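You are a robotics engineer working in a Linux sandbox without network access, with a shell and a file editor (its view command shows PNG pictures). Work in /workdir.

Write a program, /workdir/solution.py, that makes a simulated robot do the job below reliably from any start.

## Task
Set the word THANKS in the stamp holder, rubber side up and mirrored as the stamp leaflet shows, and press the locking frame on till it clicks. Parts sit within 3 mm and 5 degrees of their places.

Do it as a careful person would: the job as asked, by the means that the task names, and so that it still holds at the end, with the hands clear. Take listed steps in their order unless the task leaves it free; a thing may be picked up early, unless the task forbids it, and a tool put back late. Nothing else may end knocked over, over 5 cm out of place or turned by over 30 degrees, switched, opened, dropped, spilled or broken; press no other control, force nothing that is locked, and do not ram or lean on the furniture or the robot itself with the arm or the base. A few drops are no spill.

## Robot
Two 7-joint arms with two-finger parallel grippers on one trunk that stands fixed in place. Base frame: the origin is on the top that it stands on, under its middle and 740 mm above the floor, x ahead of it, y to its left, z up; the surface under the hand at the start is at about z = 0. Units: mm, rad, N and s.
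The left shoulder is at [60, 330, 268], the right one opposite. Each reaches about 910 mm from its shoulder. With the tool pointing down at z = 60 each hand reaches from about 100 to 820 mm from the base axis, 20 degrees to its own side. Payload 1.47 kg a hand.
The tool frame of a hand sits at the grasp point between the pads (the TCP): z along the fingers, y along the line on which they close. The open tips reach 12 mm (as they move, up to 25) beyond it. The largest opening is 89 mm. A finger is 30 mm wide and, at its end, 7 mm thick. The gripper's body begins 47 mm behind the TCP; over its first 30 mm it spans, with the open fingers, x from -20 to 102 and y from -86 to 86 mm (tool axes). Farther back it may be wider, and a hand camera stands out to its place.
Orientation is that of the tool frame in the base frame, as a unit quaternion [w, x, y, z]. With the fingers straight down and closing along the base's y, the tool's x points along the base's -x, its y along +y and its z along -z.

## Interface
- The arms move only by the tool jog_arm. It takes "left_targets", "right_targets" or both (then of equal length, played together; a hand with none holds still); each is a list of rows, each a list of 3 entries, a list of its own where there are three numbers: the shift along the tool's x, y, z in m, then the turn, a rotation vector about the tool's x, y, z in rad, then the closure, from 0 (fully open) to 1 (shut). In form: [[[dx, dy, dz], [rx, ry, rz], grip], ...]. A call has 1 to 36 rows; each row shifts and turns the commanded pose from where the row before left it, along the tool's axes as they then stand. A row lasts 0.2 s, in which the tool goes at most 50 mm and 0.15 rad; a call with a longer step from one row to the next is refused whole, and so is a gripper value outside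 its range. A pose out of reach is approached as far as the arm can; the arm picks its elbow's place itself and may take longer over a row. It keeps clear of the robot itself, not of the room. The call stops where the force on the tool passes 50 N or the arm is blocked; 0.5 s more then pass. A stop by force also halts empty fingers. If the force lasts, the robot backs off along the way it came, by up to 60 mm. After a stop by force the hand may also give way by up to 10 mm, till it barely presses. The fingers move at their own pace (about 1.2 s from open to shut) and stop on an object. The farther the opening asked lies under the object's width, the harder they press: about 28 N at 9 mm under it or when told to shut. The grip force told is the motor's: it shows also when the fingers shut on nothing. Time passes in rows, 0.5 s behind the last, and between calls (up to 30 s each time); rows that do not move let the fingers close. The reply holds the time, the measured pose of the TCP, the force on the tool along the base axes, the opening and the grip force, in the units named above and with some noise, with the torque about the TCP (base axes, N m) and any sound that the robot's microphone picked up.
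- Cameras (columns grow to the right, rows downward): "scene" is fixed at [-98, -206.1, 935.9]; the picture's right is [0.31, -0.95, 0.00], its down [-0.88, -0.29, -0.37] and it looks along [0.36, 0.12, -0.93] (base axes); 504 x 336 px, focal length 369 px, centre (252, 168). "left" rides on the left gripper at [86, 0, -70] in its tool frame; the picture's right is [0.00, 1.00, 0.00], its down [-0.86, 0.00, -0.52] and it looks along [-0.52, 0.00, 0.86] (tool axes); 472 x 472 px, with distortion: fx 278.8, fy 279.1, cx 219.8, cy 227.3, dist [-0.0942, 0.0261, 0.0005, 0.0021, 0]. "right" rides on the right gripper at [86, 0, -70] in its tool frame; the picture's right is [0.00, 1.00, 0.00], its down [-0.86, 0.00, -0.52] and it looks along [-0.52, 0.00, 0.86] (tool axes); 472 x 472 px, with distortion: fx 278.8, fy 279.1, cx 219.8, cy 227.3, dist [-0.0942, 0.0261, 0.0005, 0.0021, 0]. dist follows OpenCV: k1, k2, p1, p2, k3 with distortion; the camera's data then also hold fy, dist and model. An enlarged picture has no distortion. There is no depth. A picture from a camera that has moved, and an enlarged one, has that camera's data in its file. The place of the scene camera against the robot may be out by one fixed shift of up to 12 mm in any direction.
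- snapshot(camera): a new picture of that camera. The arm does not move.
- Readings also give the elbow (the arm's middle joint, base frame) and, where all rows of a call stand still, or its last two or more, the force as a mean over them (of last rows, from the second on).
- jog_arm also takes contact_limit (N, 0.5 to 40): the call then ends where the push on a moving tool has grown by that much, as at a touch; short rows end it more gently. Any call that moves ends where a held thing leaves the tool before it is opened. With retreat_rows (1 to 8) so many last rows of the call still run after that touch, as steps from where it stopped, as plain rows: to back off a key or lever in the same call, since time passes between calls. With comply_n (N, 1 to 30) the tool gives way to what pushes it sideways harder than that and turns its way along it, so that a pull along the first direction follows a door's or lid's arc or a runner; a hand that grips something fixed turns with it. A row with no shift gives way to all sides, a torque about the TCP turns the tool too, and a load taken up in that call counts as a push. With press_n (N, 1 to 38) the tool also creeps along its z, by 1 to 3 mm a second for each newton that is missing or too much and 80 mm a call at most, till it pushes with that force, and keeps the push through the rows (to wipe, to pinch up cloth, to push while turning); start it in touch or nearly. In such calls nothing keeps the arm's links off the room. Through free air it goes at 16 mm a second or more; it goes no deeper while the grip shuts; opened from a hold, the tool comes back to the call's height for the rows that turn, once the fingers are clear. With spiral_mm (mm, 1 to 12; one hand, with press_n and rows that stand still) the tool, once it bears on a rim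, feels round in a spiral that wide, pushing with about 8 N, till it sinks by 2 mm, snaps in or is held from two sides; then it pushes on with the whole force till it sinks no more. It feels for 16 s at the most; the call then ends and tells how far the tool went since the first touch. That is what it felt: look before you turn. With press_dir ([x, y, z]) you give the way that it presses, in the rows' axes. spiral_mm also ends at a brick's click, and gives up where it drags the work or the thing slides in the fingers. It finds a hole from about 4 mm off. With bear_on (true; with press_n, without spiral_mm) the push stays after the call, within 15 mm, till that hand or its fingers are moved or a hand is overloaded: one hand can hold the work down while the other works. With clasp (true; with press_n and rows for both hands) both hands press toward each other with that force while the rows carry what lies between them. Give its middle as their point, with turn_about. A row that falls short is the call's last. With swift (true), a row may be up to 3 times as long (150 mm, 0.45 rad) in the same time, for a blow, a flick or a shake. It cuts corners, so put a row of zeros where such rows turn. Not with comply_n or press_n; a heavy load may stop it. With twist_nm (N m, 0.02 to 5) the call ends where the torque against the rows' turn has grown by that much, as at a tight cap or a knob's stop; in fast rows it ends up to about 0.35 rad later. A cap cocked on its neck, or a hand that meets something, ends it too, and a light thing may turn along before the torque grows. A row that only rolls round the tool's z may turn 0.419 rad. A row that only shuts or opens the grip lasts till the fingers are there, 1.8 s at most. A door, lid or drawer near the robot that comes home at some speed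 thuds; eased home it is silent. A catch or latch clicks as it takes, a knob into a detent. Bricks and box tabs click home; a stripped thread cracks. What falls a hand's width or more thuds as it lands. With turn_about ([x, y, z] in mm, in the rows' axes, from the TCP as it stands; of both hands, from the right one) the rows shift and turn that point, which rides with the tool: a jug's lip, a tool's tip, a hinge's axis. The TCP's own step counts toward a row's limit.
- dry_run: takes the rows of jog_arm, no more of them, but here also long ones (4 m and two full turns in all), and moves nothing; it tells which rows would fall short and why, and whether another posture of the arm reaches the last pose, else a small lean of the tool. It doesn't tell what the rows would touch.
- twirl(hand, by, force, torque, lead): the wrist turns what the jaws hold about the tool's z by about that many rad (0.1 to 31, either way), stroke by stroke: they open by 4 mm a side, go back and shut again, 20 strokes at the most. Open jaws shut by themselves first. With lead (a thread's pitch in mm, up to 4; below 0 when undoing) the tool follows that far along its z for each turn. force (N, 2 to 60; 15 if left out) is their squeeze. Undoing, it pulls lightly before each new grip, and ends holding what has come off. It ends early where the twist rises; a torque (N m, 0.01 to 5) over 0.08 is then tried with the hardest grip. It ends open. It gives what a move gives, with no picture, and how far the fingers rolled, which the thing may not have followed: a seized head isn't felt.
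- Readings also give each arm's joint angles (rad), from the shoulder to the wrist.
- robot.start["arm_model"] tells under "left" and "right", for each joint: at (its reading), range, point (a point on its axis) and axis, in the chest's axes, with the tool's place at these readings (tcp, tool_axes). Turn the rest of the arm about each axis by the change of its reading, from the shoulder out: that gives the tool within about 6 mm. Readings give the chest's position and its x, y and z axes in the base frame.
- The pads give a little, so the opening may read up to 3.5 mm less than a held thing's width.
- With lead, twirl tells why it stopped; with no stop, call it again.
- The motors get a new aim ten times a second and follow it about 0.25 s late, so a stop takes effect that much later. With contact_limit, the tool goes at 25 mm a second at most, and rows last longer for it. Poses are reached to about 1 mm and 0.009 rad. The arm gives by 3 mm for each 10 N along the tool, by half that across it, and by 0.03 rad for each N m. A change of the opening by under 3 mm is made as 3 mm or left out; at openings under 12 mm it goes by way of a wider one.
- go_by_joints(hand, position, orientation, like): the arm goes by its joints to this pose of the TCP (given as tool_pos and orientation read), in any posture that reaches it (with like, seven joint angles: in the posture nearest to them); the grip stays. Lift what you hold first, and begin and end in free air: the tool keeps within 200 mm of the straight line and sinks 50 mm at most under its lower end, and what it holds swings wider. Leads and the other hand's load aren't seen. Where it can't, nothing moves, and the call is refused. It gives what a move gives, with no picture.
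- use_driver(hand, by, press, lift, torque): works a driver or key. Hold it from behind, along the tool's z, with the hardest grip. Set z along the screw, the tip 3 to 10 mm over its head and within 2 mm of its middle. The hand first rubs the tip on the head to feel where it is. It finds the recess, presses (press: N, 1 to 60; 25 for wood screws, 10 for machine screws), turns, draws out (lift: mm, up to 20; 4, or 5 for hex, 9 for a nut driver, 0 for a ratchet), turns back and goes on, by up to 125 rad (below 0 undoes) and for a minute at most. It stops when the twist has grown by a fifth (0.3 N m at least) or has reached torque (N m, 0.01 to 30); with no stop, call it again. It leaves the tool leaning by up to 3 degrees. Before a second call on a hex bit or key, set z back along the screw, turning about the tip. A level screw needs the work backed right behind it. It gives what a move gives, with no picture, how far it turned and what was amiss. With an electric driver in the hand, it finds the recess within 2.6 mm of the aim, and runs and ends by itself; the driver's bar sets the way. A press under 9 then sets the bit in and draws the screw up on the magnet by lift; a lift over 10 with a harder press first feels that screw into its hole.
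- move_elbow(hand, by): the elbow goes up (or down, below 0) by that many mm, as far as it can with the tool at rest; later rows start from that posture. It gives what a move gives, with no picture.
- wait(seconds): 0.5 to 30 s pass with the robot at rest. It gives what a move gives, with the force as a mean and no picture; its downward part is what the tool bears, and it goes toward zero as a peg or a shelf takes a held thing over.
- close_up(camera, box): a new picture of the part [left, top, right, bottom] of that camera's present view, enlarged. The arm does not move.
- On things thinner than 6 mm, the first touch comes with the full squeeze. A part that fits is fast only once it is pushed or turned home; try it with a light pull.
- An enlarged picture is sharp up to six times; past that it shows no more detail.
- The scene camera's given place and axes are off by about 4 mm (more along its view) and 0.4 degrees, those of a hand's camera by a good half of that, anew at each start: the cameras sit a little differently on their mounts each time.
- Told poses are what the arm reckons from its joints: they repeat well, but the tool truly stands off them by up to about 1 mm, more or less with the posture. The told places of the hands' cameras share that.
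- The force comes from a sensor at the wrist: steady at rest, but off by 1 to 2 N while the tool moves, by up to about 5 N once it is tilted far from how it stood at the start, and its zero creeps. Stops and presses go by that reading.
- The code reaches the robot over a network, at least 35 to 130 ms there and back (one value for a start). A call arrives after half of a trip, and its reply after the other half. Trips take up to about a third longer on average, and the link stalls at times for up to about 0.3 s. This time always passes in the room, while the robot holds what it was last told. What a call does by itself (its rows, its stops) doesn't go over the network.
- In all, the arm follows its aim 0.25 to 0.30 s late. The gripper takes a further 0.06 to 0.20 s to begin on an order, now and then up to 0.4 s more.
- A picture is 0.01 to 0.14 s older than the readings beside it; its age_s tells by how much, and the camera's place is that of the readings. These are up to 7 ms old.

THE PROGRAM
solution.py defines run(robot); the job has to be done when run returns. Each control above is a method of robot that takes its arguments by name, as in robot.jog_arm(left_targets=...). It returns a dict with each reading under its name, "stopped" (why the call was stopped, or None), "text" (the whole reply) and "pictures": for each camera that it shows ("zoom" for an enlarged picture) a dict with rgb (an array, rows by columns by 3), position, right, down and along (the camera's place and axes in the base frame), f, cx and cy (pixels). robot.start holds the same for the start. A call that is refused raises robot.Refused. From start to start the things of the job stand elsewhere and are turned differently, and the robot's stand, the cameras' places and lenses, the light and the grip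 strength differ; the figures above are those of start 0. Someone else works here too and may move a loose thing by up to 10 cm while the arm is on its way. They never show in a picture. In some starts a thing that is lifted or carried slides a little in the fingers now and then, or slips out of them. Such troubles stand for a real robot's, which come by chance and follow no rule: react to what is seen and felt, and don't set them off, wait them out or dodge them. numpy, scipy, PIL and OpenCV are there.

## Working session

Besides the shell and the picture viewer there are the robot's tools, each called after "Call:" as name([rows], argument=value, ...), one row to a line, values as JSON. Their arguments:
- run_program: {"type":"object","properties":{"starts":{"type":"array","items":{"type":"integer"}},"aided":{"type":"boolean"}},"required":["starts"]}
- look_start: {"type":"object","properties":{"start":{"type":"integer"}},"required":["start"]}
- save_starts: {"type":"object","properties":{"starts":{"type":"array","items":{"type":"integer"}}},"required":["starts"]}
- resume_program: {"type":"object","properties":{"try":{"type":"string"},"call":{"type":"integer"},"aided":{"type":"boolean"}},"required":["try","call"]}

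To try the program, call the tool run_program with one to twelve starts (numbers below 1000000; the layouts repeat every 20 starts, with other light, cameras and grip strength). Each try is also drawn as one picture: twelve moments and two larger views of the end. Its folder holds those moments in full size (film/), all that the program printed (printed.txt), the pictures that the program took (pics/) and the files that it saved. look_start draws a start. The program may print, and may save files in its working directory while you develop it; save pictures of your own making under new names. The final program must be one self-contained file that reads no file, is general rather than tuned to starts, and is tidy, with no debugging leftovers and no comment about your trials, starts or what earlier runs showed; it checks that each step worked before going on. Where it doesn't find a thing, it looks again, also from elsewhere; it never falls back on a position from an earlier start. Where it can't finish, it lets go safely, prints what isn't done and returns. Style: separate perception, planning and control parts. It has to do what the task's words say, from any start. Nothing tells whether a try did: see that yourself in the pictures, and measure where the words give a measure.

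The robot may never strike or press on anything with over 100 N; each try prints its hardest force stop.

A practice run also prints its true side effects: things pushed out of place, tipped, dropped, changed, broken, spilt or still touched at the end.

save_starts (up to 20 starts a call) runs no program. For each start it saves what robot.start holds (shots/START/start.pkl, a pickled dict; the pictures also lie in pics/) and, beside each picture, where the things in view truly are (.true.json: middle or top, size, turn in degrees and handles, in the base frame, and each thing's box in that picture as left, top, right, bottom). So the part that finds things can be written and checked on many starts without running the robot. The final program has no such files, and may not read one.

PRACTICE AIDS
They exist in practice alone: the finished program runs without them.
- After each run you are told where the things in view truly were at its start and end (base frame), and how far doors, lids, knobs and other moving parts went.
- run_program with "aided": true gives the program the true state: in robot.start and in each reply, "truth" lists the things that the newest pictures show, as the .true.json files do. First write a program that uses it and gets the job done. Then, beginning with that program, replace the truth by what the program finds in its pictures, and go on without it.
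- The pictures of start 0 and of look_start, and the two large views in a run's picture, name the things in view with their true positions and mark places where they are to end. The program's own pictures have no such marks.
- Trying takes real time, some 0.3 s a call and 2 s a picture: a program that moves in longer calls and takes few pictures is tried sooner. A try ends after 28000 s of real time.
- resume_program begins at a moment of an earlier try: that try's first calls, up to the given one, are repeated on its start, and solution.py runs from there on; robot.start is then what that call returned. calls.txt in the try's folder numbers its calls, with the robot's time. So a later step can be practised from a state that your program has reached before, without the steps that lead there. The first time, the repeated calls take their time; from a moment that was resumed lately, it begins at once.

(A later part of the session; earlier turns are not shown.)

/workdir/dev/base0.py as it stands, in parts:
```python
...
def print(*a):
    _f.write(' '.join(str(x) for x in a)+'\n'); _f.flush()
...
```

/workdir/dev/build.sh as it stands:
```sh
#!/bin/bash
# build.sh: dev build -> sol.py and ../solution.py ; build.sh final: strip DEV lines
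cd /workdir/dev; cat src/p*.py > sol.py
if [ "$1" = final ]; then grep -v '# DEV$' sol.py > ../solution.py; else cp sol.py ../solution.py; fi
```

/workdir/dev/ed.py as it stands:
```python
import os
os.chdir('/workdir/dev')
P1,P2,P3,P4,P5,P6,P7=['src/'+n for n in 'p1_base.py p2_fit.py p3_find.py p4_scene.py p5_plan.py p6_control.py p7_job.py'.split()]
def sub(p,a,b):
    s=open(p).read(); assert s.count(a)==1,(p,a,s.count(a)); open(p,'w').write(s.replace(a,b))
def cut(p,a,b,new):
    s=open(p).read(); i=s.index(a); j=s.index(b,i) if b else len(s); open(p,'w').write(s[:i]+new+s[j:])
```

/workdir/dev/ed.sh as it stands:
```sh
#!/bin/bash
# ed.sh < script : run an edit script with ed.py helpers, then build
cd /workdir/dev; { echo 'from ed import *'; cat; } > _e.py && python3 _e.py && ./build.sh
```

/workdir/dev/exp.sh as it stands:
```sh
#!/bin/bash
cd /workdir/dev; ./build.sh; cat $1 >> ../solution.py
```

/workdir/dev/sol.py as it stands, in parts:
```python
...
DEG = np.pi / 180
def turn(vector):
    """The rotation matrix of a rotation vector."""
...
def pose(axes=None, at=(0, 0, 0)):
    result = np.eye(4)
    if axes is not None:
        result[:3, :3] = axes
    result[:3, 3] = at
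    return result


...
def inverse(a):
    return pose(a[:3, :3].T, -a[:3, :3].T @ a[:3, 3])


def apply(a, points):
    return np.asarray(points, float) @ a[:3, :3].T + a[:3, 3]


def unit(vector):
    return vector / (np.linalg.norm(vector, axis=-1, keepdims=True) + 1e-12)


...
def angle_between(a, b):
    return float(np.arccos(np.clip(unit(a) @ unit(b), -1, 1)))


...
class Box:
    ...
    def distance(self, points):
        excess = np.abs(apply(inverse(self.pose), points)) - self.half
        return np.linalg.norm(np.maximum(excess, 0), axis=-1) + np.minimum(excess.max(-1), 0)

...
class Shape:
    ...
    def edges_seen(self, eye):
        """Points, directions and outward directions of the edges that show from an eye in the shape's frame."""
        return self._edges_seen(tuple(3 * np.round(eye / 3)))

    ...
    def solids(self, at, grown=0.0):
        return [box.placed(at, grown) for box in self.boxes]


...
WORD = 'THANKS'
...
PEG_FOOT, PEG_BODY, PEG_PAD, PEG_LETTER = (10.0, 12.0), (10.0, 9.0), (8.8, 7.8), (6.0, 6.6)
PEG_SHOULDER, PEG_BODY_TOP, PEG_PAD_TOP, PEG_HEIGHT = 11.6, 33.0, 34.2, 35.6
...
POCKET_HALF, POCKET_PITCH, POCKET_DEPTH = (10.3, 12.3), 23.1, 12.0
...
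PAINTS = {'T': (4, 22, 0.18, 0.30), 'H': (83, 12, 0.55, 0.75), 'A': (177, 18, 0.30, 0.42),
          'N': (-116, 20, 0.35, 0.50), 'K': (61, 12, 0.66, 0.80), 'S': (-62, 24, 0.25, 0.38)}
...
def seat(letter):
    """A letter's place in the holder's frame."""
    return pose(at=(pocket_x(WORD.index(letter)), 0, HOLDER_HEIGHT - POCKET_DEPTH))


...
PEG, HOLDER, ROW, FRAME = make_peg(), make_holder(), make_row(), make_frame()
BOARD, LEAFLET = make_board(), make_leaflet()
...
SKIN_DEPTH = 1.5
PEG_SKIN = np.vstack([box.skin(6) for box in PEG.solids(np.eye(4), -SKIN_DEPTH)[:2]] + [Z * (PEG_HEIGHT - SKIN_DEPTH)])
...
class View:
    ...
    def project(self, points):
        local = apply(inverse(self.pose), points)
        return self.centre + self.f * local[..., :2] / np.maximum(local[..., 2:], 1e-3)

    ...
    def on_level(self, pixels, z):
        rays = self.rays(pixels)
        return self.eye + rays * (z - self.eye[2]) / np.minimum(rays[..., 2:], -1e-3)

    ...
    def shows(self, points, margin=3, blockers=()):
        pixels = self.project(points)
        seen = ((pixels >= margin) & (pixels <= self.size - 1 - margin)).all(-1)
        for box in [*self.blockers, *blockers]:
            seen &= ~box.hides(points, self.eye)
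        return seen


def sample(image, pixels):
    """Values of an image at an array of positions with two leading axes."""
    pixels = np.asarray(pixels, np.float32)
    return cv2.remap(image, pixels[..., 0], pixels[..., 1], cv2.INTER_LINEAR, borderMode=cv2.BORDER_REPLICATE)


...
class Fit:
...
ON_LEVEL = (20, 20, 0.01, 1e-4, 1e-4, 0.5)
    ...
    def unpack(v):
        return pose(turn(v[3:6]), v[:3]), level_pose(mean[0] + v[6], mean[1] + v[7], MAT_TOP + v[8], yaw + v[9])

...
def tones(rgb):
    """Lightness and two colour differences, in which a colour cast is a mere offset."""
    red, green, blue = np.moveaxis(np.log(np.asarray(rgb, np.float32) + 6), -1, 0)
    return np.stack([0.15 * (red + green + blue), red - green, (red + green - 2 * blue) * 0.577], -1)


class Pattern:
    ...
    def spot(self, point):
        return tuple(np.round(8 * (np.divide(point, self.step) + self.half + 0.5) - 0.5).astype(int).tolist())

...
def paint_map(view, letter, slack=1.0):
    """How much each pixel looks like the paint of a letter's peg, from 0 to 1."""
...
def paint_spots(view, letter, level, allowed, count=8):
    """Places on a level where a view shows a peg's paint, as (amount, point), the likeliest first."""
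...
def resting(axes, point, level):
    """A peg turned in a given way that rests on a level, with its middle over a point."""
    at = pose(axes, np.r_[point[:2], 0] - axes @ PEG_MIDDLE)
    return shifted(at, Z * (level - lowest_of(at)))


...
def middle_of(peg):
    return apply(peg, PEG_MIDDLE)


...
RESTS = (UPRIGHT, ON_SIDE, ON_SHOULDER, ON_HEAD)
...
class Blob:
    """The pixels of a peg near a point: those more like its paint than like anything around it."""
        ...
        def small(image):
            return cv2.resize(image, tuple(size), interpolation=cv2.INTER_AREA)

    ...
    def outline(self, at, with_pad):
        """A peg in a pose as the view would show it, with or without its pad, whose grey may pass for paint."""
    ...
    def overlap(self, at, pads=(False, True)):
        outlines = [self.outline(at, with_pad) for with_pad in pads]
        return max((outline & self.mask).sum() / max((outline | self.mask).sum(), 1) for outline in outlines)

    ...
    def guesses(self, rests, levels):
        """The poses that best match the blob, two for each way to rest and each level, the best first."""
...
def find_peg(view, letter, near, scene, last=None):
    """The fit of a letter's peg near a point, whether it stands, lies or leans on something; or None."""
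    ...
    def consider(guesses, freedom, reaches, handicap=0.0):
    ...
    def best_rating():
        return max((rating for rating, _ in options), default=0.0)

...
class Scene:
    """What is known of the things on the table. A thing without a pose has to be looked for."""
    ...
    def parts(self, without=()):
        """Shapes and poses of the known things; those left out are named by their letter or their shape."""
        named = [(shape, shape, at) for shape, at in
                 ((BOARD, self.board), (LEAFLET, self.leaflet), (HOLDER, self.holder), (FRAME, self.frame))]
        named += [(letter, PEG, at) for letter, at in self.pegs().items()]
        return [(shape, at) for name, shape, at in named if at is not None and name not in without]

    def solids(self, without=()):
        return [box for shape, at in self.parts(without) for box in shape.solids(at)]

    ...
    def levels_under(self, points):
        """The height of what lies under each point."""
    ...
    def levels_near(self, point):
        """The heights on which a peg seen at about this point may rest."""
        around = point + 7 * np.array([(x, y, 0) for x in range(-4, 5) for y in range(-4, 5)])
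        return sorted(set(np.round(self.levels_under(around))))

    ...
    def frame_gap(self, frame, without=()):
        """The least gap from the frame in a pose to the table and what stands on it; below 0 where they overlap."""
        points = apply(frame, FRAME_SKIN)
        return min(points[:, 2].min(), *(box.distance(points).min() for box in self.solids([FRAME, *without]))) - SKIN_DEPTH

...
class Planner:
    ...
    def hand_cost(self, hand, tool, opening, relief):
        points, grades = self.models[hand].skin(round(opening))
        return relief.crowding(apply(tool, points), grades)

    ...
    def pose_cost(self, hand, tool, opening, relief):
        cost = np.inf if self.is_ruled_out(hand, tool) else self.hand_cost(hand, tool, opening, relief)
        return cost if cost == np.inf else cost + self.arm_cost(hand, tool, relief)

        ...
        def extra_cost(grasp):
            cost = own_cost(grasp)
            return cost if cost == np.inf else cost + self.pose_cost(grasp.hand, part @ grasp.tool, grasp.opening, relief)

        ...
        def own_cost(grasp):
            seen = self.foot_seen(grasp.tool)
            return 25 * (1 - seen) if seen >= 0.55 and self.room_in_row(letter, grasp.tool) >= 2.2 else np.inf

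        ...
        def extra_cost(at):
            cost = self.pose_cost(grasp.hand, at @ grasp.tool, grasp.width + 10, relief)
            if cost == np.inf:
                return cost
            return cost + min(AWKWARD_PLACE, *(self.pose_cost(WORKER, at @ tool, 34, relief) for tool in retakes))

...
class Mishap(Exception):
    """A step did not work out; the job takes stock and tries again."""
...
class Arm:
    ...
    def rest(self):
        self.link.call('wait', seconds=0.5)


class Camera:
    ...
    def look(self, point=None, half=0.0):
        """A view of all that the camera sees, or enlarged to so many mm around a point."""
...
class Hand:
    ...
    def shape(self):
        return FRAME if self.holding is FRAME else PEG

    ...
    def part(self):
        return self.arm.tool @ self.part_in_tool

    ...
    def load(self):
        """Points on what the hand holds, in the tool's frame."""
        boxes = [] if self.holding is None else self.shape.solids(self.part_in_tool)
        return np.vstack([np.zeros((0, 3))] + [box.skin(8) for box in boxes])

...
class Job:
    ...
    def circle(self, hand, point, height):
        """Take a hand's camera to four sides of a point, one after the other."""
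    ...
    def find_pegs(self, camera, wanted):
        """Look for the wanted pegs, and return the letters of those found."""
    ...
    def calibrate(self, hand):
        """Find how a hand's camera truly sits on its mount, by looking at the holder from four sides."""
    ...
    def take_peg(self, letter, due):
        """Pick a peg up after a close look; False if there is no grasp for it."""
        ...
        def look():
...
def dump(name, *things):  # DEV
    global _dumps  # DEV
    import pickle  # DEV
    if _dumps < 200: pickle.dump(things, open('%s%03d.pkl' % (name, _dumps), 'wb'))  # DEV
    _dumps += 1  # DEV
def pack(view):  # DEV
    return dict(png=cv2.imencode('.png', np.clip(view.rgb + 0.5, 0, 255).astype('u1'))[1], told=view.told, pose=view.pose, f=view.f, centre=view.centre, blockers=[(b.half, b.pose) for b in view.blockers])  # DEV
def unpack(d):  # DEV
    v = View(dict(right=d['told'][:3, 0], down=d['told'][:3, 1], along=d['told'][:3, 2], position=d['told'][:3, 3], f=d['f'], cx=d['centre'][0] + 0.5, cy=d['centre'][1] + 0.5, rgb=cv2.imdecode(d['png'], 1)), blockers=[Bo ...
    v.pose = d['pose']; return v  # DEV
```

View /tmp/m.png

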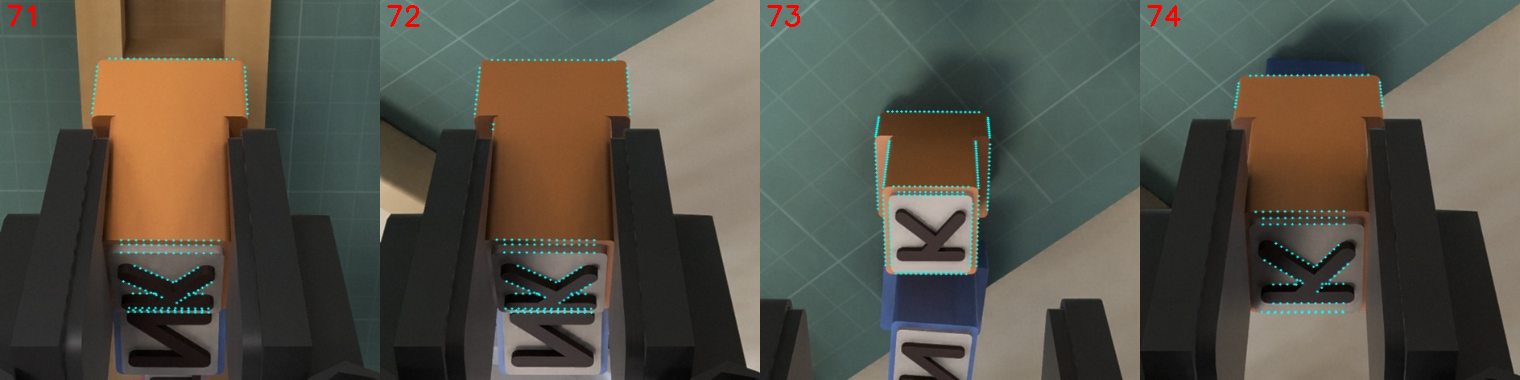

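```bash
cd /workdir/dev; cat > /tmp/t.py <<'E'
import sys; sys.path.insert(0,'/workdir/dev')
import pickle, glob, cv2, numpy as np
import sol; from sol import *
import __main__
for n in dir(sol):
    if not n.startswith('__'): setattr(__main__, n, getattr(sol, n))
class U(pickle.Unpickler):
    def find_class(self, m, n):
        return getattr(sol, n) if hasattr(sol, n) and m.startswith(('<', '__main__')) else super().find_class(m, n)
ims=[]
for f in sorted(glob.glob('/workdir/runs/033_start24/peg0[45]*.pkl')):
    d, letter, point, sc = U(open(f,'rb')).load()
    if letter=='H':
        print(f, point)
        v=unpack(d); ims.append(cv2.resize(np.clip(v.rgb,0,255).astype('u1')[:,:,::-1],(380,380)))
cv2.imwrite('/tmp/m.png',np.hstack(ims[:4]))
E
timeout 120 python3 /tmp/t.py; cat data.py | head -40
```

```text
/workdir/runs/033_start24/peg040.pkl [353.21345744 333.28991917  17.8       ]
/workdir/runs/033_start24/peg042.pkl [315.23904215 304.17435275  22.        ]
/workdir/runs/033_start24/peg047.pkl [315.68098008 307.38496791  22.        ]
/workdir/runs/033_start24/peg048.pkl [317.31017442 308.83368014  22.        ]
/workdir/runs/033_start24/peg049.pkl [315.21397472 304.49861361  22.        ]
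/workdir/runs/033_start24/peg054.pkl [315.38717458 307.06857567  22.        ]
/workdir/runs/033_start24/peg055.pkl [316.93869179 309.05365827  22.        ]
/workdir/runs/033_start24/peg056.pkl [314.85934403 304.6267279   22.        ]
import pickle,glob,json,cv2,numpy as np
def load_pic(f):
    d=json.load(open(f[:-4]+'.json')); d={k:(np.array(v) if isinstance(v,list) else v) for k,v in d.items()}
    d['rgb']=cv2.imread(f)[:,:,::-1].copy(); d['file']=f; return d
def load(run):
    idx=pickle.load(open(run+'/idx.pkl','rb')); fs=sorted(glob.glob(run+'/pics/*zoom.png')); assert len(fs)==len(idx)
    for e,f in zip(idx,fs): e['pic']=load_pic(f)
    return idx
RUNS=sorted(glob.glob('/workdir/runs/009_start*'),key=lambda s:int(s.split('start')[-1]))
def mont(ims,cols,size,out='/workdir/dev/a.png',labels=None):
    o=[]
    for i,im in enumerate(ims):
        if im.ndim==2: im=np.dstack([im]*3)
        s=size/im.shape[1]; im=cv2.resize(im,None,fx=s,fy=s,interpolation=cv2.INTER_AREA if s<1 else cv2.INTER_CUBIC)[:,:size,::-1].copy()
        if labels: cv2.putText(im,str(labels[i]),(3,12),0,0.4,(255,255,255),1)
        o.append(im)
    hh=max(i.shape[0] for i in o); o=[np.pad(i,((0,hh-i.shape[0]),(0,size-i.shape[1]),(0,0))) for i in o]
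    o+=[o[0]*0]*(-len(o)%cols)
    cv2.imwrite(out,np.vstack([np.hstack(o[i:i+cols]) for i in range(0,len(o),cols)]))
def overlay(view,shape,at,im=None,col=(255,0,0),blockers=(),up=2):
    import sol
    if im is None: im=cv2.resize(np.clip(view.rgb,0,255).astype('u1'),None,fx=up,fy=up,interpolation=cv2.INTER_CUBIC)
    p,*_=shape.edges_seen(sol.apply(sol.inverse(at),view.eye)); w=sol.apply(at,p); w=w[view.shows(w,blockers=blockers)]
    for q in (view.project(w)+.5)*up-.5: cv2.circle(im,(int(q[0]*16),int(q[1]*16)),int(12*up),col,-1,cv2.LINE_AA,4)
    return im
def true_level(t):
    import sol
    return sol.level_pose(t['centre'][0],t['centre'][1],t['foot_top_z'][0],np.radians(t['yaw']))
NAMES=dict(T='pink',H='yellow',A='green',N='blue',K='orange',S='purple')
```

View /tmp/m.png

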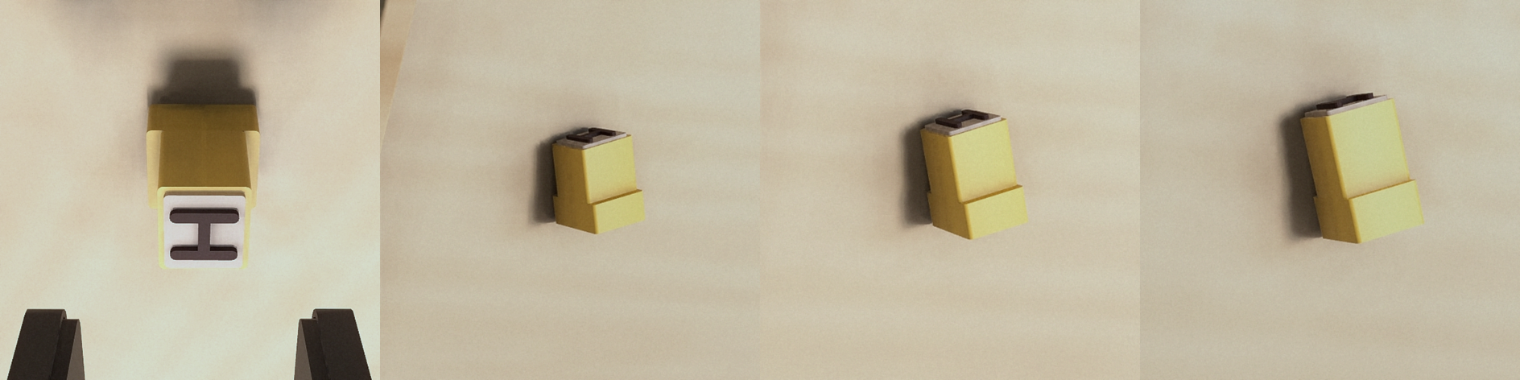

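```bash
cd /workdir/dev; cat > dumps.py <<'E'
import sys; sys.path.insert(0,'/workdir/dev')
import pickle, glob, cv2, numpy as np
import sol; from sol import *
class U(pickle.Unpickler):
    def find_class(self, m, n):
        return getattr(sol, n) if hasattr(sol, n) and m.startswith(('<', '__main__')) else super().find_class(m, n)
def load(f): return U(open(f,'rb')).load()
def scene_of(d):
    s=Scene(); s.__dict__.update(d); return s
def bgr(v): return np.clip(v.rgb,0,255).astype('u1')[:,:,::-1].copy()
def draw(v, shape, at, im=None, col=(255,255,0)):
    im = bgr(v) if im is None else im
    w = apply(at, shape.edges_seen(apply(inverse(at), v.eye))[0])
    for q in v.project(w): cv2.circle(im, (int(q[0]*16), int(q[1]*16)), 14, col, -1, cv2.LINE_AA, 4)
    return im
E
./build.sh; cat > /tmp/t.py <<'E'
import sys; sys.path.insert(0,'/workdir/dev')
from dumps import *
ims=[];ms=[]
for k in (42,47,48):
    d, letter, point, sc = load('/workdir/runs/033_start24/peg%03d.pkl'%k)
    v=unpack(d); sc=scene_of(sc)
    b=Blob(v,letter,point)
    print(sc.levels_near(point), b.mask.sum(), b.shrink, len(b.guesses(RESTS, sc.levels_near(point))))
    t=tones(v.smooth); c=v.project(point).astype(int)
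    for dx,dy in ((20,-10),(-20,0),(120,0),(20,30)):
        a=t[c[1]+dy,c[0]+dx]; print(v.smooth[c[1]+dy,c[0]+dx].round(), np.degrees(np.arctan2(a[2],a[1])).round(), np.hypot(a[1],a[2]).round(2))
    ims.append(cv2.resize(np.dstack([np.uint8(255*paint_map(v,letter))]*3),(380,380))); ms.append(cv2.resize(np.dstack([np.uint8(255*b.mask)]*3),(380,380)))
cv2.imwrite('/tmp/m.png',np.vstack([np.hstack(ims),np.hstack(ms)]))
E
timeout 120 python3 /tmp/t.py
```

```text
[np.float64(0.0)] 1347 2 4
[204. 197. 132.] 85.0 0.46
[81. 61. 30.] 73.0 0.92
[199. 190. 167.] 74.0 0.18
[134. 102.  42.] 77.0 1.11
[np.float64(0.0)] 1540 2 0
[210. 201. 133.] 85.0 0.49
[104.  80.  39.] 74.0 0.93
[205. 196. 170.] 77.0 0.19
[148. 115.  46.] 78.0 1.13
[np.float64(0.0)] 734 3 0
[200. 194. 135.] 86.0 0.42
[86. 66. 36.] 72.0 0.79
[197. 186. 163.] 73.0 0.19
[130. 100.  43.] 77.0 1.07
```

View /tmp/m.png

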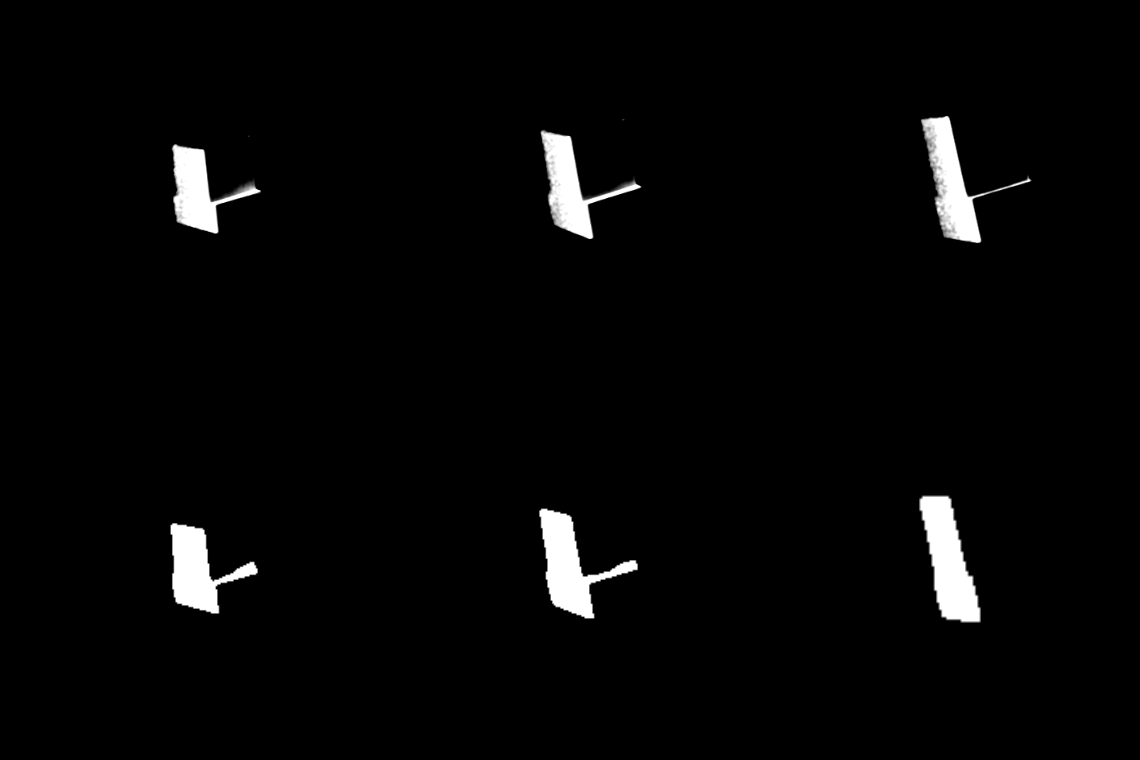

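```bash
cd /workdir/dev; ls -d ../runs/0[23]*_start* | wc -l; ls ../runs/0[23]*_start*/peg*.pkl | wc -l; cat > /tmp/t.py <<'E'
import sys; sys.path.insert(0,'/workdir/dev')
from dumps import *
import random, collections
fs=glob.glob('/workdir/runs/02[3-9]*_start*/peg*.pkl')+glob.glob('/workdir/runs/03*_start*/peg*.pkl'); random.seed(0); random.shuffle(fs)
acc=collections.defaultdict(list)
for f in fs[:900]:
    try: d, letter, point, sc = load(f)[:4]; v=unpack(d); sc=scene_of(sc)
    except Exception as e: continue
    def add(name, pts, bl):
        pts=pts[v.shows(pts, 6, bl)]
        if len(pts): acc[name].append(sample(v.smooth, v.project(pts)[None])[0])
    bl=[b for s,at in sc.parts([HOLDER,BOARD,LEAFLET]) for b in s.solids(at,4)]+PEG.solids(pose(at=point-Z*20),18)
    add('wood', apply(sc.holder,[(x,y,22.1) for x in range(-75,76,5) for y in (-17.5,17.5)]), bl)
    add('rail', apply(sc.board,[(x,y,28.1) for x in (-213.7,213.7) for y in range(-105,106,5)]), bl)
    at=sc.loose.get(letter)
    if at is not None and np.linalg.norm(middle_of(at)-point)<0.1:
        pts=np.array([(x*10.1,y,z) for x in (-1,1) for y in (-3,0,3) for z in (16,20,24)]+[(x,y*9.1,z) for y in (-1,1) for x in (-3,0,3) for z in (16,20,24)])
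        eye=apply(inverse(at),v.eye); n=np.where(np.abs(pts[:,:2])>9,np.sign(pts[:,:2]),0); ok=(unit(eye-pts)[:,:2]*n).sum(1)>0.4
        add(letter, apply(at,pts[ok]), [])
for k,a in acc.items():
    a=np.vstack(a); t=tones(a); s=np.hypot(t[:,1],t[:,2]); h=np.degrees(np.arctan2(t[:,2],t[:,1]))
    print(k,len(a))
    for lo in range(40,240,20):
        m=(a[:,1]>=lo)&(a[:,1]<lo+20)
        if m.sum()>5: print('   g',lo,m.sum(),'sat',np.percentile(s[m],[5,50,95]).round(2),'hue',np.percentile(h[m],[5,50,95]).round())
E
timeout 400 python3 /tmp/t.py
```

```text
58
1291
rail 1749
   g 80 8 sat [0.27 0.43 0.46] hue [64. 65. 67.]
   g 100 115 sat [0.37 0.45 0.48] hue [66. 68. 71.]
   g 120 477 sat [0.32 0.42 0.48] hue [66. 69. 71.]
   g 140 413 sat [0.28 0.36 0.44] hue [65. 68. 71.]
   g 160 388 sat [0.27 0.32 0.4 ] hue [66. 69. 72.]
   g 180 240 sat [0.24 0.29 0.41] hue [66. 70. 73.]
   g 200 78 sat [0.21 0.27 0.37] hue [67. 71. 78.]
   g 220 18 sat [0.15 0.23 0.33] hue [ 69.  75. 107.]
K 447
   g 40 95 sat [0.9  1.   1.06] hue [59. 63. 65.]
   g 60 96 sat [0.92 1.01 1.13] hue [59. 63. 64.]
   g 80 104 sat [0.64 1.02 1.14] hue [57. 62. 64.]
   g 100 64 sat [0.9  1.08 1.15] hue [61. 64. 65.]
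   g 120 45 sat [0.42 1.01 1.09] hue [22. 64. 66.]
   g 140 7 sat [0.55 0.64 0.99] hue [56. 57. 63.]
   g 160 16 sat [0.08 0.47 0.9 ] hue [51. 55. 64.]
H 450
   g 60 53 sat [0.95 0.98 1.12] hue [75. 80. 83.]
   g 80 134 sat [0.94 1.01 1.09] hue [75. 80. 82.]
   g 100 70 sat [0.86 1.   1.06] hue [79. 81. 82.]
   g 120 59 sat [0.88 1.03 1.09] hue [80. 81. 83.]
   g 140 63 sat [0.89 1.01 1.07] hue [79. 81. 84.]
   g 160 57 sat [0.58 0.99 1.07] hue [77. 81. 84.]
   g 180 11 sat [0.92 0.95 1.07] hue [82. 82. 82.]
wood 1390
   g 60 10 sat [0.53 0.56 0.63] hue [64. 64. 65.]
   g 80 15 sat [0.54 0.57 0.71] hue [62. 65. 67.]
   g 100 343 sat [0.53 0.6  0.65] hue [64. 66. 68.]
   g 120 790 sat [0.53 0.6  0.65] hue [65. 67. 68.]
   g 140 174 sat [0.49 0.59 0.63] hue [65. 67. 69.]
   g 160 40 sat [0.44 0.51 0.55] hue [62. 68. 69.]
   g 200 14 sat [0.41 0.43 0.45] hue [65. 66. 69.]
N 396
   g 40 95 sat [0.62 0.69 0.74] hue [-120. -117. -111.]
   g 60 137 sat [0.48 0.71 0.77] hue [-118. -115. -110.]
   g 80 91 sat [0.17 0.72 0.84] hue [-177. -115. -112.]
   g 100 41 sat [0.53 0.7  0.78] hue [-117. -113. -110.]
   g 120 12 sat [0.58 0.63 0.76] hue [-112. -112. -111.]
   g 160 11 sat [0.34 0.73 0.77] hue [-117. -115. -108.]
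T 441
   g 40 166 sat [0.43 0.49 0.53] hue [ 8. 14. 18.]
   g 60 117 sat [0.43 0.47 0.55] hue [-3. 10. 18.]
   g 80 67 sat [0.21 0.47 0.5 ] hue [-173.    5.   10.]
   g 100 49 sat [0.22 0.43 0.47] hue [-167.   -3.    7.]
   g 120 11 sat [0.3  0.32 0.46] hue [ 3.  7. 11.]
   g 140 8 sat [0.47 0.48 0.48] hue [12. 13. 14.]
   g 160 9 sat [0.41 0.43 0.44] hue [-1. -0. -0.]
A 390
   g 40 7 sat [0.48 0.48 0.5 ] hue [170. 173. 174.]
   g 60 91 sat [0.47 0.5  0.52] hue [169. 174. 177.]
   g 80 79 sat [0.39 0.49 0.54] hue [-177.  176.  178.]
   g 100 90 sat [0.36 0.48 0.53] hue [-180.  175.  179.]
   g 120 58 sat [0.37 0.49 0.57] hue [-179.  167.  178.]
   g 140 23 sat [0.36 0.46 0.54] hue [-180. -174.  175.]
   g 160 24 sat [0.41 0.46 0.53] hue [-177. -172.  173.]
S 315
   g 40 69 sat [0.36 0.43 0.54] hue [-66. -57. -46.]
   g 60 100 sat [0.44 0.48 0.55] hue [-64. -60. -52.]
   g 80 74 sat [0.45 0.5  0.56] hue [-64. -57. -48.]
   g 100 26 sat [0.48 0.5  0.54] hue [-63. -56. -50.]
```

```bash
cd /workdir/dev; cp sol.py sol_old.py; ./ed.sh <<'E'
sub(P3, """    bright = np.clip((view.smooth.max(-1) - 20) / 15, 0, 1)
    return np.clip(3 - 3 * off, 0, 1) * np.clip((np.hypot(a, b) - pale) / (full - pale), 0, 1) * bright
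""", """    brightest = view.smooth.max(-1)
    saturation = np.hypot(a, b) * np.interp(brightest, (175, 200), (1, 1.8))  # highlights are washed out
    return np.clip(3 - 3 * off, 0, 1) * np.clip((saturation - pale) / (full - pale), 0, 1) * np.clip((brightest - 20) / 15, 0, 1)
""")
sub(P3, """            if fit.support > 0.4 and fit.count > 40:
                misfit = min(scene.misfit(fit.pose), 15)
                options.append((fit.support + blob.overlap(fit.pose) - 0.02 * misfit - handicap, fit))
""", """            if fit.support > 0.4 and fit.count > 40 and (aloft := scene.peg_gap(fit.pose)) > -18:
                options.append((fit.support + blob.overlap(fit.pose) - 0.02 * min(abs(aloft), 15) - handicap, fit))
""")
sub(P4, """            levels[(np.abs(apply(inverse(floor), points)[:, :2]) < POCKET_HALF).all(1)] = floor[2, 3]
""", """            half, height = (PEG_BODY, PEG_PAD_TOP) if letter in self.seated else (POCKET_HALF, 0)
            levels[(np.abs(apply(inverse(floor), points)[:, :2]) < half).all(1)] = floor[2, 3] + height
""")
cut(P4, "    def misfit(self, peg):", "    def frame_gap(", '''    def peg_gap(self, peg):
        """The gap from a peg in a pose to what lies under it; below 0 where they overlap."""
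        points = apply(peg, PEG_SKIN)
        return (points[:, 2] - self.levels_under(points)).min() - SKIN_DEPTH

    def is_propped(self, peg):
        """Whether a peg leans on something, rather than standing or lying flat."""
        lean = min(abs(angle_between(peg[:3, 2], Z) - np.arccos(rest[2, 2])) for rest in RESTS)
        return lean > 0.5 * DEG or abs(self.peg_gap(peg)) > 1

''')
sub(P5, """        def extra_cost(grasp):
            cost = own_cost(grasp)
            return cost if cost == np.inf else cost + self.pose_cost(grasp.hand, part @ grasp.tool, grasp.opening, relief)
""", """        def extra_cost(grasp):
            cost, tool = own_cost(grasp), part @ grasp.tool
            if cost == np.inf or self.hand_cost(grasp.hand, tool, grasp.width, relief) == np.inf:
                return np.inf  # the fingers would shut on a neighbour as well
            return cost + self.pose_cost(grasp.hand, tool, grasp.opening, relief)
""")
sub(P7, """        loose = self.scene.loose
        if letter not in loose:
            raise Mishap(f'the {letter} was not found')
        if self.take_peg(letter, due=True):
""", """        scene, loose = self.scene, self.scene.loose
        if letter not in loose:
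            raise Mishap(f'the {letter} was not found')
        if later := [other for other in WORD[WORD.index(letter):] if other in scene.seated]:
            letter = later[-1]
            scene.seated.remove(letter)
            loose[letter] = scene.holder @ seat(letter)
        if self.take_peg(letter, due=not later):
""")
sub(P7, '''        """Pick a letter's peg up; where it is hemmed in, pick a neighbour up instead, to move it aside."""
''', '''        """Pick a letter's peg up; where it or its pocket is hemmed in, pick a neighbour up instead, to move it aside."""
''')
E
grep -n "misfit" src/*.py
cat > t_reg.py <<'E'
from dumps import *
import sol_old, random, time, sys
from multiprocessing import Pool
fs=glob.glob('/workdir/runs/02[5-9]*_start*/peg*.pkl')+glob.glob('/workdir/runs/03*_start*/peg*.pkl'); random.seed(1); random.shuffle(fs)
fs=['/workdir/runs/033_start24/peg%03d.pkl'%k for k in (42,47,48)]+sorted(glob.glob('/workdir/runs/033_start26/peg0[6-9]*.pkl'))+fs[:int(sys.argv[1])]
sol.note=sol_old.note=lambda *a:None
def one(f):
    d, letter, point, sc = load(f)[:4]
    s0=sol_old.Scene(); s0.__dict__.update(sc)
    a=sol_old.find_peg(sol_old.unpack(d),letter,point,s0); b=find_peg(unpack(d),letter,point,scene_of(sc))
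    def t(x): return x and (middle_of(x.pose).round().tolist(), int(np.degrees(np.arccos(min(1,x.pose[2,2])))), round(x.support,2))
    if (a is None)!=(b is None) or a and (np.linalg.norm(middle_of(a.pose)-middle_of(b.pose))>2 or angle_between(a.pose[:3,2],b.pose[:3,2])>0.1): return f[14:],letter,t(a),t(b)
with Pool(2) as p:
    for r in p.imap(one,fs):
        if r: print(*r,flush=True)
print(len(fs))
E
OMP_NUM_THREADS=1 timeout 550 python3 t_reg.py 300
```

```text
033_start24/peg042.pkl H None ([312.0, 318.0, 11.0], 97, 0.4)
033_start24/peg047.pkl H None ([312.0, 320.0, 11.0], 97, 0.44)
033_start26/peg062.pkl K ([307.0, -36.0, 41.0], 2, 0.68) ([299.0, -38.0, 73.0], 0, 0.46)
033_start26/peg066.pkl K ([305.0, -36.0, 51.0], 0, 0.48) None
033_start26/peg070.pkl K ([305.0, -36.0, 51.0], 0, 0.46) None
033_start26/peg080.pkl K ([308.0, 27.0, 51.0], 0, 0.8) None
033_start26/peg082.pkl K ([310.0, 28.0, 51.0], 0, 0.88) None
025_start7/peg025.pkl A None ([285.0, 120.0, 21.0], 97, 0.81)
033_start24/peg061.pkl H None ([312.0, 320.0, 11.0], 97, 0.43)
033_start24/peg056.pkl H None ([312.0, 319.0, 11.0], 97, 0.42)
033_start26/peg066.pkl K ([305.0, -36.0, 51.0], 0, 0.48) None
033_start26/peg080.pkl K ([308.0, 27.0, 51.0], 0, 0.8) None
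033_start24/peg049.pkl H None ([312.0, 319.0, 11.0], 97, 0.42)
033_start26/peg062.pkl K ([307.0, -36.0, 41.0], 2, 0.68) ([299.0, -38.0, 73.0], 0, 0.46)
033_start24/peg042.pkl H None ([312.0, 318.0, 11.0], 97, 0.4)
033_start24/peg063.pkl H None ([312.0, 318.0, 11.0], 97, 0.44)
329
```

```bash
cd /workdir/dev; cat > /tmp/t.py <<'E'
import sys; sys.path.insert(0,'/workdir/dev')
from dumps import *
sol.note=print
ims=[];ms=[]
for k in (42,47,48):
    d, letter, point, sc = load('/workdir/runs/033_start24/peg%03d.pkl'%k)
    v=unpack(d); sc=scene_of(sc)
    b=Blob(v,letter,point)
    f=find_peg(v,letter,point,sc)
    gs=b.guesses(RESTS,[0])
    print([(round(b.overlap(g),2),middle_of(g).round()) for g in gs])
    im=draw(v,PEG,f.pose if f else gs[0]); c=v.project(point).astype(int); s=im.shape[0]//4
    ims.append(cv2.resize(im[c[1]-s:c[1]+s,c[0]-s:c[0]+s],(500,500))); ms.append(cv2.resize(np.dstack([np.uint8(255*b.mask)]*3),(500,500)))
cv2.imwrite('/tmp/m.png',np.vstack([np.hstack(ims),np.hstack(ms)]))
E
timeout 120 python3 /tmp/t.py
```

```text
  peg H [(np.float64(1.26), 0.4, 97)]
[(np.float64(0.88), array([312., 318.,  11.])), (np.float64(0.87), array([311., 318.,  10.])), (np.float64(0.8), array([312., 310.,  18.])), (np.float64(0.8), array([312., 310.,  18.])), (np.float64(0.8), array([317., 321.,  11.])), (np.float64(0.79), array([318., 321.,  10.])), (np.float64(0.78), array([314., 315.,  18.])), (np.float64(0.78), array([314., 315.,  18.]))]
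  peg H [(np.float64(1.27), 0.44, 97)]
[(np.float64(0.85), array([312., 318.,  11.])), (np.float64(0.83), array([311., 319.,  10.])), (np.float64(0.83), array([312., 312.,  18.])), (np.float64(0.83), array([312., 312.,  18.])), (np.float64(0.82), array([314., 316.,  18.])), (np.float64(0.82), array([314., 316.,  18.])), (np.float64(0.79), array([318., 320.,  11.])), (np.float64(0.78), array([318., 321.,  10.]))]
  peg H []
[(np.float64(0.6), array([314., 309.,  10.])), (np.float64(0.58), array([315., 310.,  11.])), (np.float64(0.55), array([317., 312.,  18.])), (np.float64(0.55), array([317., 312.,  18.])), (np.float64(0.54), array([315., 308.,  18.])), (np.float64(0.54), array([315., 308.,  18.])), (np.float64(0.51), array([318., 316.,  11.])), (np.float64(0.5), array([319., 314.,  10.]))]
```

View /tmp/m.png

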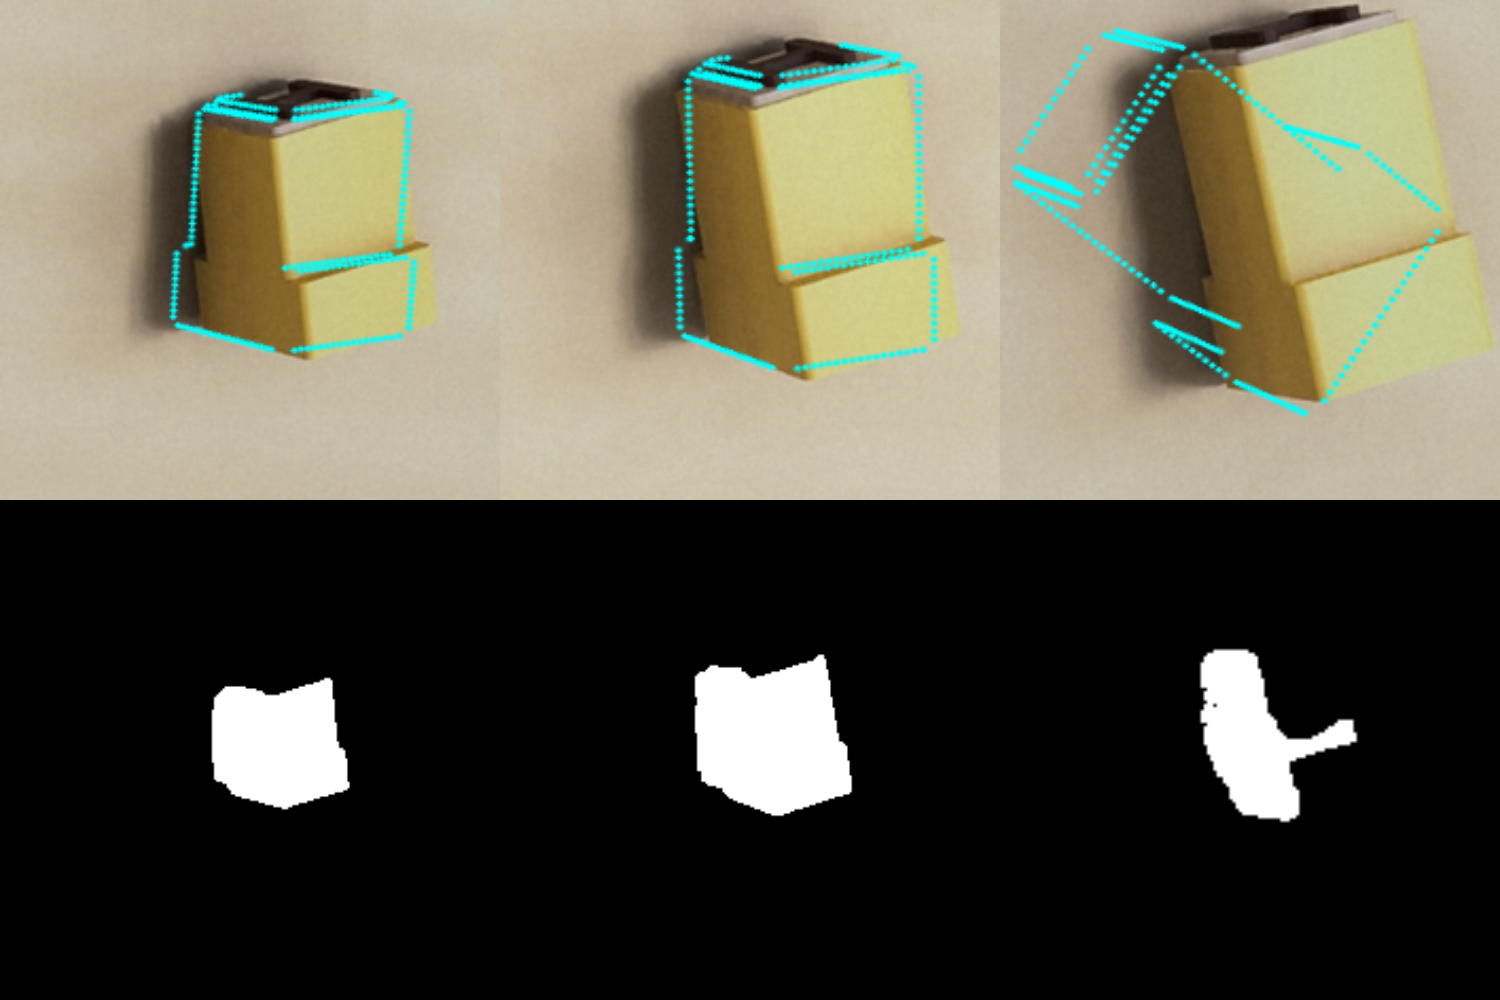

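```bash
cd /workdir/dev; ./ed.sh <<'E'
sub(P3, """class Blob:
""", '''def edge_guesses(view, near, levels):
    """Poses of a peg that rests near a point, by how well its edges match those of the view, the best first."""
    scale = view.scale(near)
    blurred = cv2.GaussianBlur(view.rgb, (0, 0), 0.5 * scale)
    slope_x, slope_y = (cv2.Sobel(blurred, cv2.CV_32F, *order, scale=scale / 8) for order in ((1, 0), (0, 1)))
    spots = view.project(near) + 1.5 * scale * np.array(list(itertools.product(range(-11, 12), repeat=2)))
    guesses = []
    for level, rest, yaw in itertools.product(levels, RESTS, np.arange(0, 360, 9) * DEG):
        at = resting(turn(Z * yaw) @ rest, near, level)
        points, directions, _ = (part[::3] for part in PEG.edges_seen(apply(inverse(at), view.eye)))
        pixels = view.project(apply(at, points))
        along = np.float32(unit(view.project(apply(at, points + directions)) - pixels))
        placed = spots[:, None] + pixels - view.project(middle_of(at))
        across = sample(slope_x, placed) * along[:, 1:] - sample(slope_y, placed) * along[:, :1]
        scores = np.minimum(np.linalg.norm(across, axis=-1), 18).mean(1)
        guesses.append((scores.max(), resting(at[:3, :3], view.on_level(spots[scores.argmax()], middle_of(at)[2]), level)))
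    return [at for _, at in sorted(guesses, key=lambda guess: -guess[0])]


class Blob:
''')
sub(P3, """        self.mask = np.zeros_like(seed)
""", """        similar = [other for other in WORD if 0 < abs(PAINTS[other][0] - PAINTS[letter][0]) < 30]
        self.lead = paint - sum(small(paint_map(view, other)) for other in similar)
        self.mask = np.zeros_like(seed)
""")
sub(P3, """    def centre_of(self, mask):
""", '''    def bears_paint(self, at):
        """Whether the view shows the peg's own paint where it is in this pose, rather than none or a similar one."""
        inside = self.outline(at, False)
        return self.lead[inside].sum() > 0.08 * inside.sum()

    def centre_of(self, mask):
''')
sub(P3, """            if fit.support > 0.4 and fit.count > 40 and (aloft := scene.peg_gap(fit.pose)) > -18:
""", """            aloft = scene.peg_gap(fit.pose)
            if fit.support > (0.4 if aloft > -18 else 0.75) and fit.count > 40 and blob.bears_paint(fit.pose):
""")
sub(P3, """    def best_rating():
        return max((rating for rating, _ in options), default=0.0)
""", """    def best_rating():
        return max((rating for rating, _ in options), default=0.0)

    def best_support():
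        return max((fit.support for _, fit in options), default=0.0)
""")
sub(P3, """    if not any(fit.support > 0.7 for _, fit in options):
        consider(blob.guesses(RESTS, levels), ON_LEVEL, (3, 2, 1.2, 0.6))
    if best_rating() < 1.45 and len(levels) > 1 and not any(fit.support > 0.82 for _, fit in options):
""", """    if best_support() < 0.7:
        consider(blob.guesses(RESTS, levels), ON_LEVEL, (3, 2, 1.2, 0.6))
    if best_support() < 0.7 and blob.mask.any():
        consider(list(filter(blob.bears_paint, edge_guesses(view, near, levels)[:40]))[:12], ON_LEVEL, (2, 1.2, 0.6))
    if best_rating() < 1.45 and best_support() < 0.82 and len(levels) > 1:
""")
cut(P7, "    def find_pegs(self, camera, wanted):", "    def calibrate(", '''    def find_pegs(self, camera, wanted):
        """Look for the wanted pegs; gives a letter with a fit for each sighting, till there is a sure one."""
        scene = self.scene
        letters = [letter for letter in WORD if letter in wanted]
        tiles = [camera.look((x, y, 0), 135) for x in (130, 370) for y in (-300, -100, 100, 300) if letters]
        for tile in tiles:
            tile.blockers += LEAFLET.solids(scene.leaflet)

        def on_table(points):
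            return (points[:, 0] > 0) & (points[:, 0] < 560) & (np.abs(points[:, 1]) < 460)

        def unlikeliness(spot):
            """Wood looks much like some of the paints, so spots on the holder come last."""
            return HOLDER.solids(scene.holder)[0].distance(spot[1]) < 4, -spot[0]

        for letter in letters:
            spots = [spot for tile in tiles for spot in paint_spots(tile, letter, 22, on_table)]
            tried = []
            for _, point in sorted(spots, key=unlikeliness):
                if len(tried) < 12 and all(np.linalg.norm(point - other) > 20 for other in tried):
                    tried.append(point)
                    view = camera.look(point, 48)
                    dump('peg', pack(view), letter, point, vars(scene))  # DEV
                    if fit := find_peg(view, letter, point, scene):
                        yield letter, fit
                        if fit.support > SURE_PEG:
                            break

''')
sub(P7, """            missing -= self.find_pegs(camera, missing)
""", """            for letter, fit in self.find_pegs(camera, missing):
                if fit.support > sightings.get(letter, 0.0):
                    sightings[letter], scene.loose[letter] = fit.support, fit.pose
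            missing -= {letter for letter, support in sightings.items() if support > SURE_PEG}
""")
sub(P7, """        for letter in missing & set(scene.loose):
""", """        for letter in missing & set(scene.loose) - set(sightings):
""")
sub(P7, """            missing -= {BOARD, LEAFLET}
        for camera""", """            missing -= {BOARD, LEAFLET}
        sightings = {}
        for camera""")
sub(P3, "fit and fit.support > 0.68 else None", "fit and fit.support > SURE_PEG else None")
sub(P3, """LEANING = [""", """SURE_PEG = 0.68  # the support from which a peg's fit leaves no doubt
LEANING = [""")
E
sed -i 's/^print(len(fs))/print(len(fs))/' t_reg.py; time timeout 120 python3 /tmp/t.py; OMP_NUM_THREADS=1 timeout 450 python3 t_reg.py 300
```

```text
  peg H [(np.float64(1.71), 0.85, 97), (np.float64(1.67), 0.8, 97), (np.float64(1.26), 0.4, 97)]
[(np.float64(0.88), array([312., 318.,  11.])), (np.float64(0.87), array([311., 318.,  10.])), (np.float64(0.8), array([312., 310.,  18.])), (np.float64(0.8), array([312., 310.,  18.])), (np.float64(0.8), array([317., 321.,  11.])), (np.float64(0.79), array([318., 321.,  10.])), (np.float64(0.78), array([314., 315.,  18.])), (np.float64(0.78), array([314., 315.,  18.]))]
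  peg H [(np.float64(1.7), 0.86, 97), (np.float64(1.59), 0.75, 97), (np.float64(1.27), 0.44, 97)]
[(np.float64(0.85), array([312., 318.,  11.])), (np.float64(0.83), array([311., 319.,  10.])), (np.float64(0.83), array([312., 312.,  18.])), (np.float64(0.83), array([312., 312.,  18.])), (np.float64(0.82), array([314., 316.,  18.])), (np.float64(0.82), array([314., 316.,  18.])), (np.float64(0.79), array([318., 320.,  11.])), (np.float64(0.78), array([318., 321.,  10.]))]
  peg H [(np.float64(1.23), 0.81, 97)]
[(np.float64(0.6), array([314., 309.,  10.])), (np.float64(0.58), array([315., 310.,  11.])), (np.float64(0.55), array([317., 312.,  18.])), (np.float64(0.55), array([317., 312.,  18.])), (np.float64(0.54), array([315., 308.,  18.])), (np.float64(0.54), array([315., 308.,  18.])), (np.float64(0.51), array([318., 316.,  11.])), (np.float64(0.5), array([319., 314.,  10.]))]
033_start24/peg042.pkl H None ([312.0, 320.0, 11.0], 97, 0.85)
033_start24/peg047.pkl H None ([312.0, 321.0, 11.0], 97, 0.86)
033_start24/peg048.pkl H None ([313.0, 321.0, 11.0], 97, 0.81)
033_start26/peg062.pkl K ([307.0, -36.0, 41.0], 2, 0.68) None
033_start26/peg066.pkl K ([305.0, -36.0, 51.0], 0, 0.48) None
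033_start26/peg070.pkl K ([305.0, -36.0, 51.0], 0, 0.46) None
025_start7/peg025.pkl A None ([285.0, 120.0, 21.0], 97, 0.81)
033_start24/peg069.pkl H None ([312.0, 321.0, 11.0], 97, 0.85)
033_start24/peg061.pkl H None ([312.0, 321.0, 11.0], 97, 0.9)
033_start24/peg036.pkl H None ([425.0, -255.0, 11.0], 97, 0.89)
033_start24/peg056.pkl H None ([312.0, 320.0, 11.0], 97, 0.87)
033_start26/peg066.pkl K ([305.0, -36.0, 51.0], 0, 0.48) None
033_start24/peg049.pkl H None ([312.0, 320.0, 11.0], 97, 0.88)
033_start26/peg062.pkl K ([307.0, -36.0, 41.0], 2, 0.68) None
033_start24/peg042.pkl H None ([312.0, 320.0, 11.0], 97, 0.85)
033_start24/peg063.pkl H None ([312.0, 320.0, 11.0], 97, 0.89)
329
real	0m5.863s
user	0m5.934s
sys	0m0.136s
```

```bash
cd /workdir/dev
./exp.sh x_pegdrop.py
```

```text
(no output)
```

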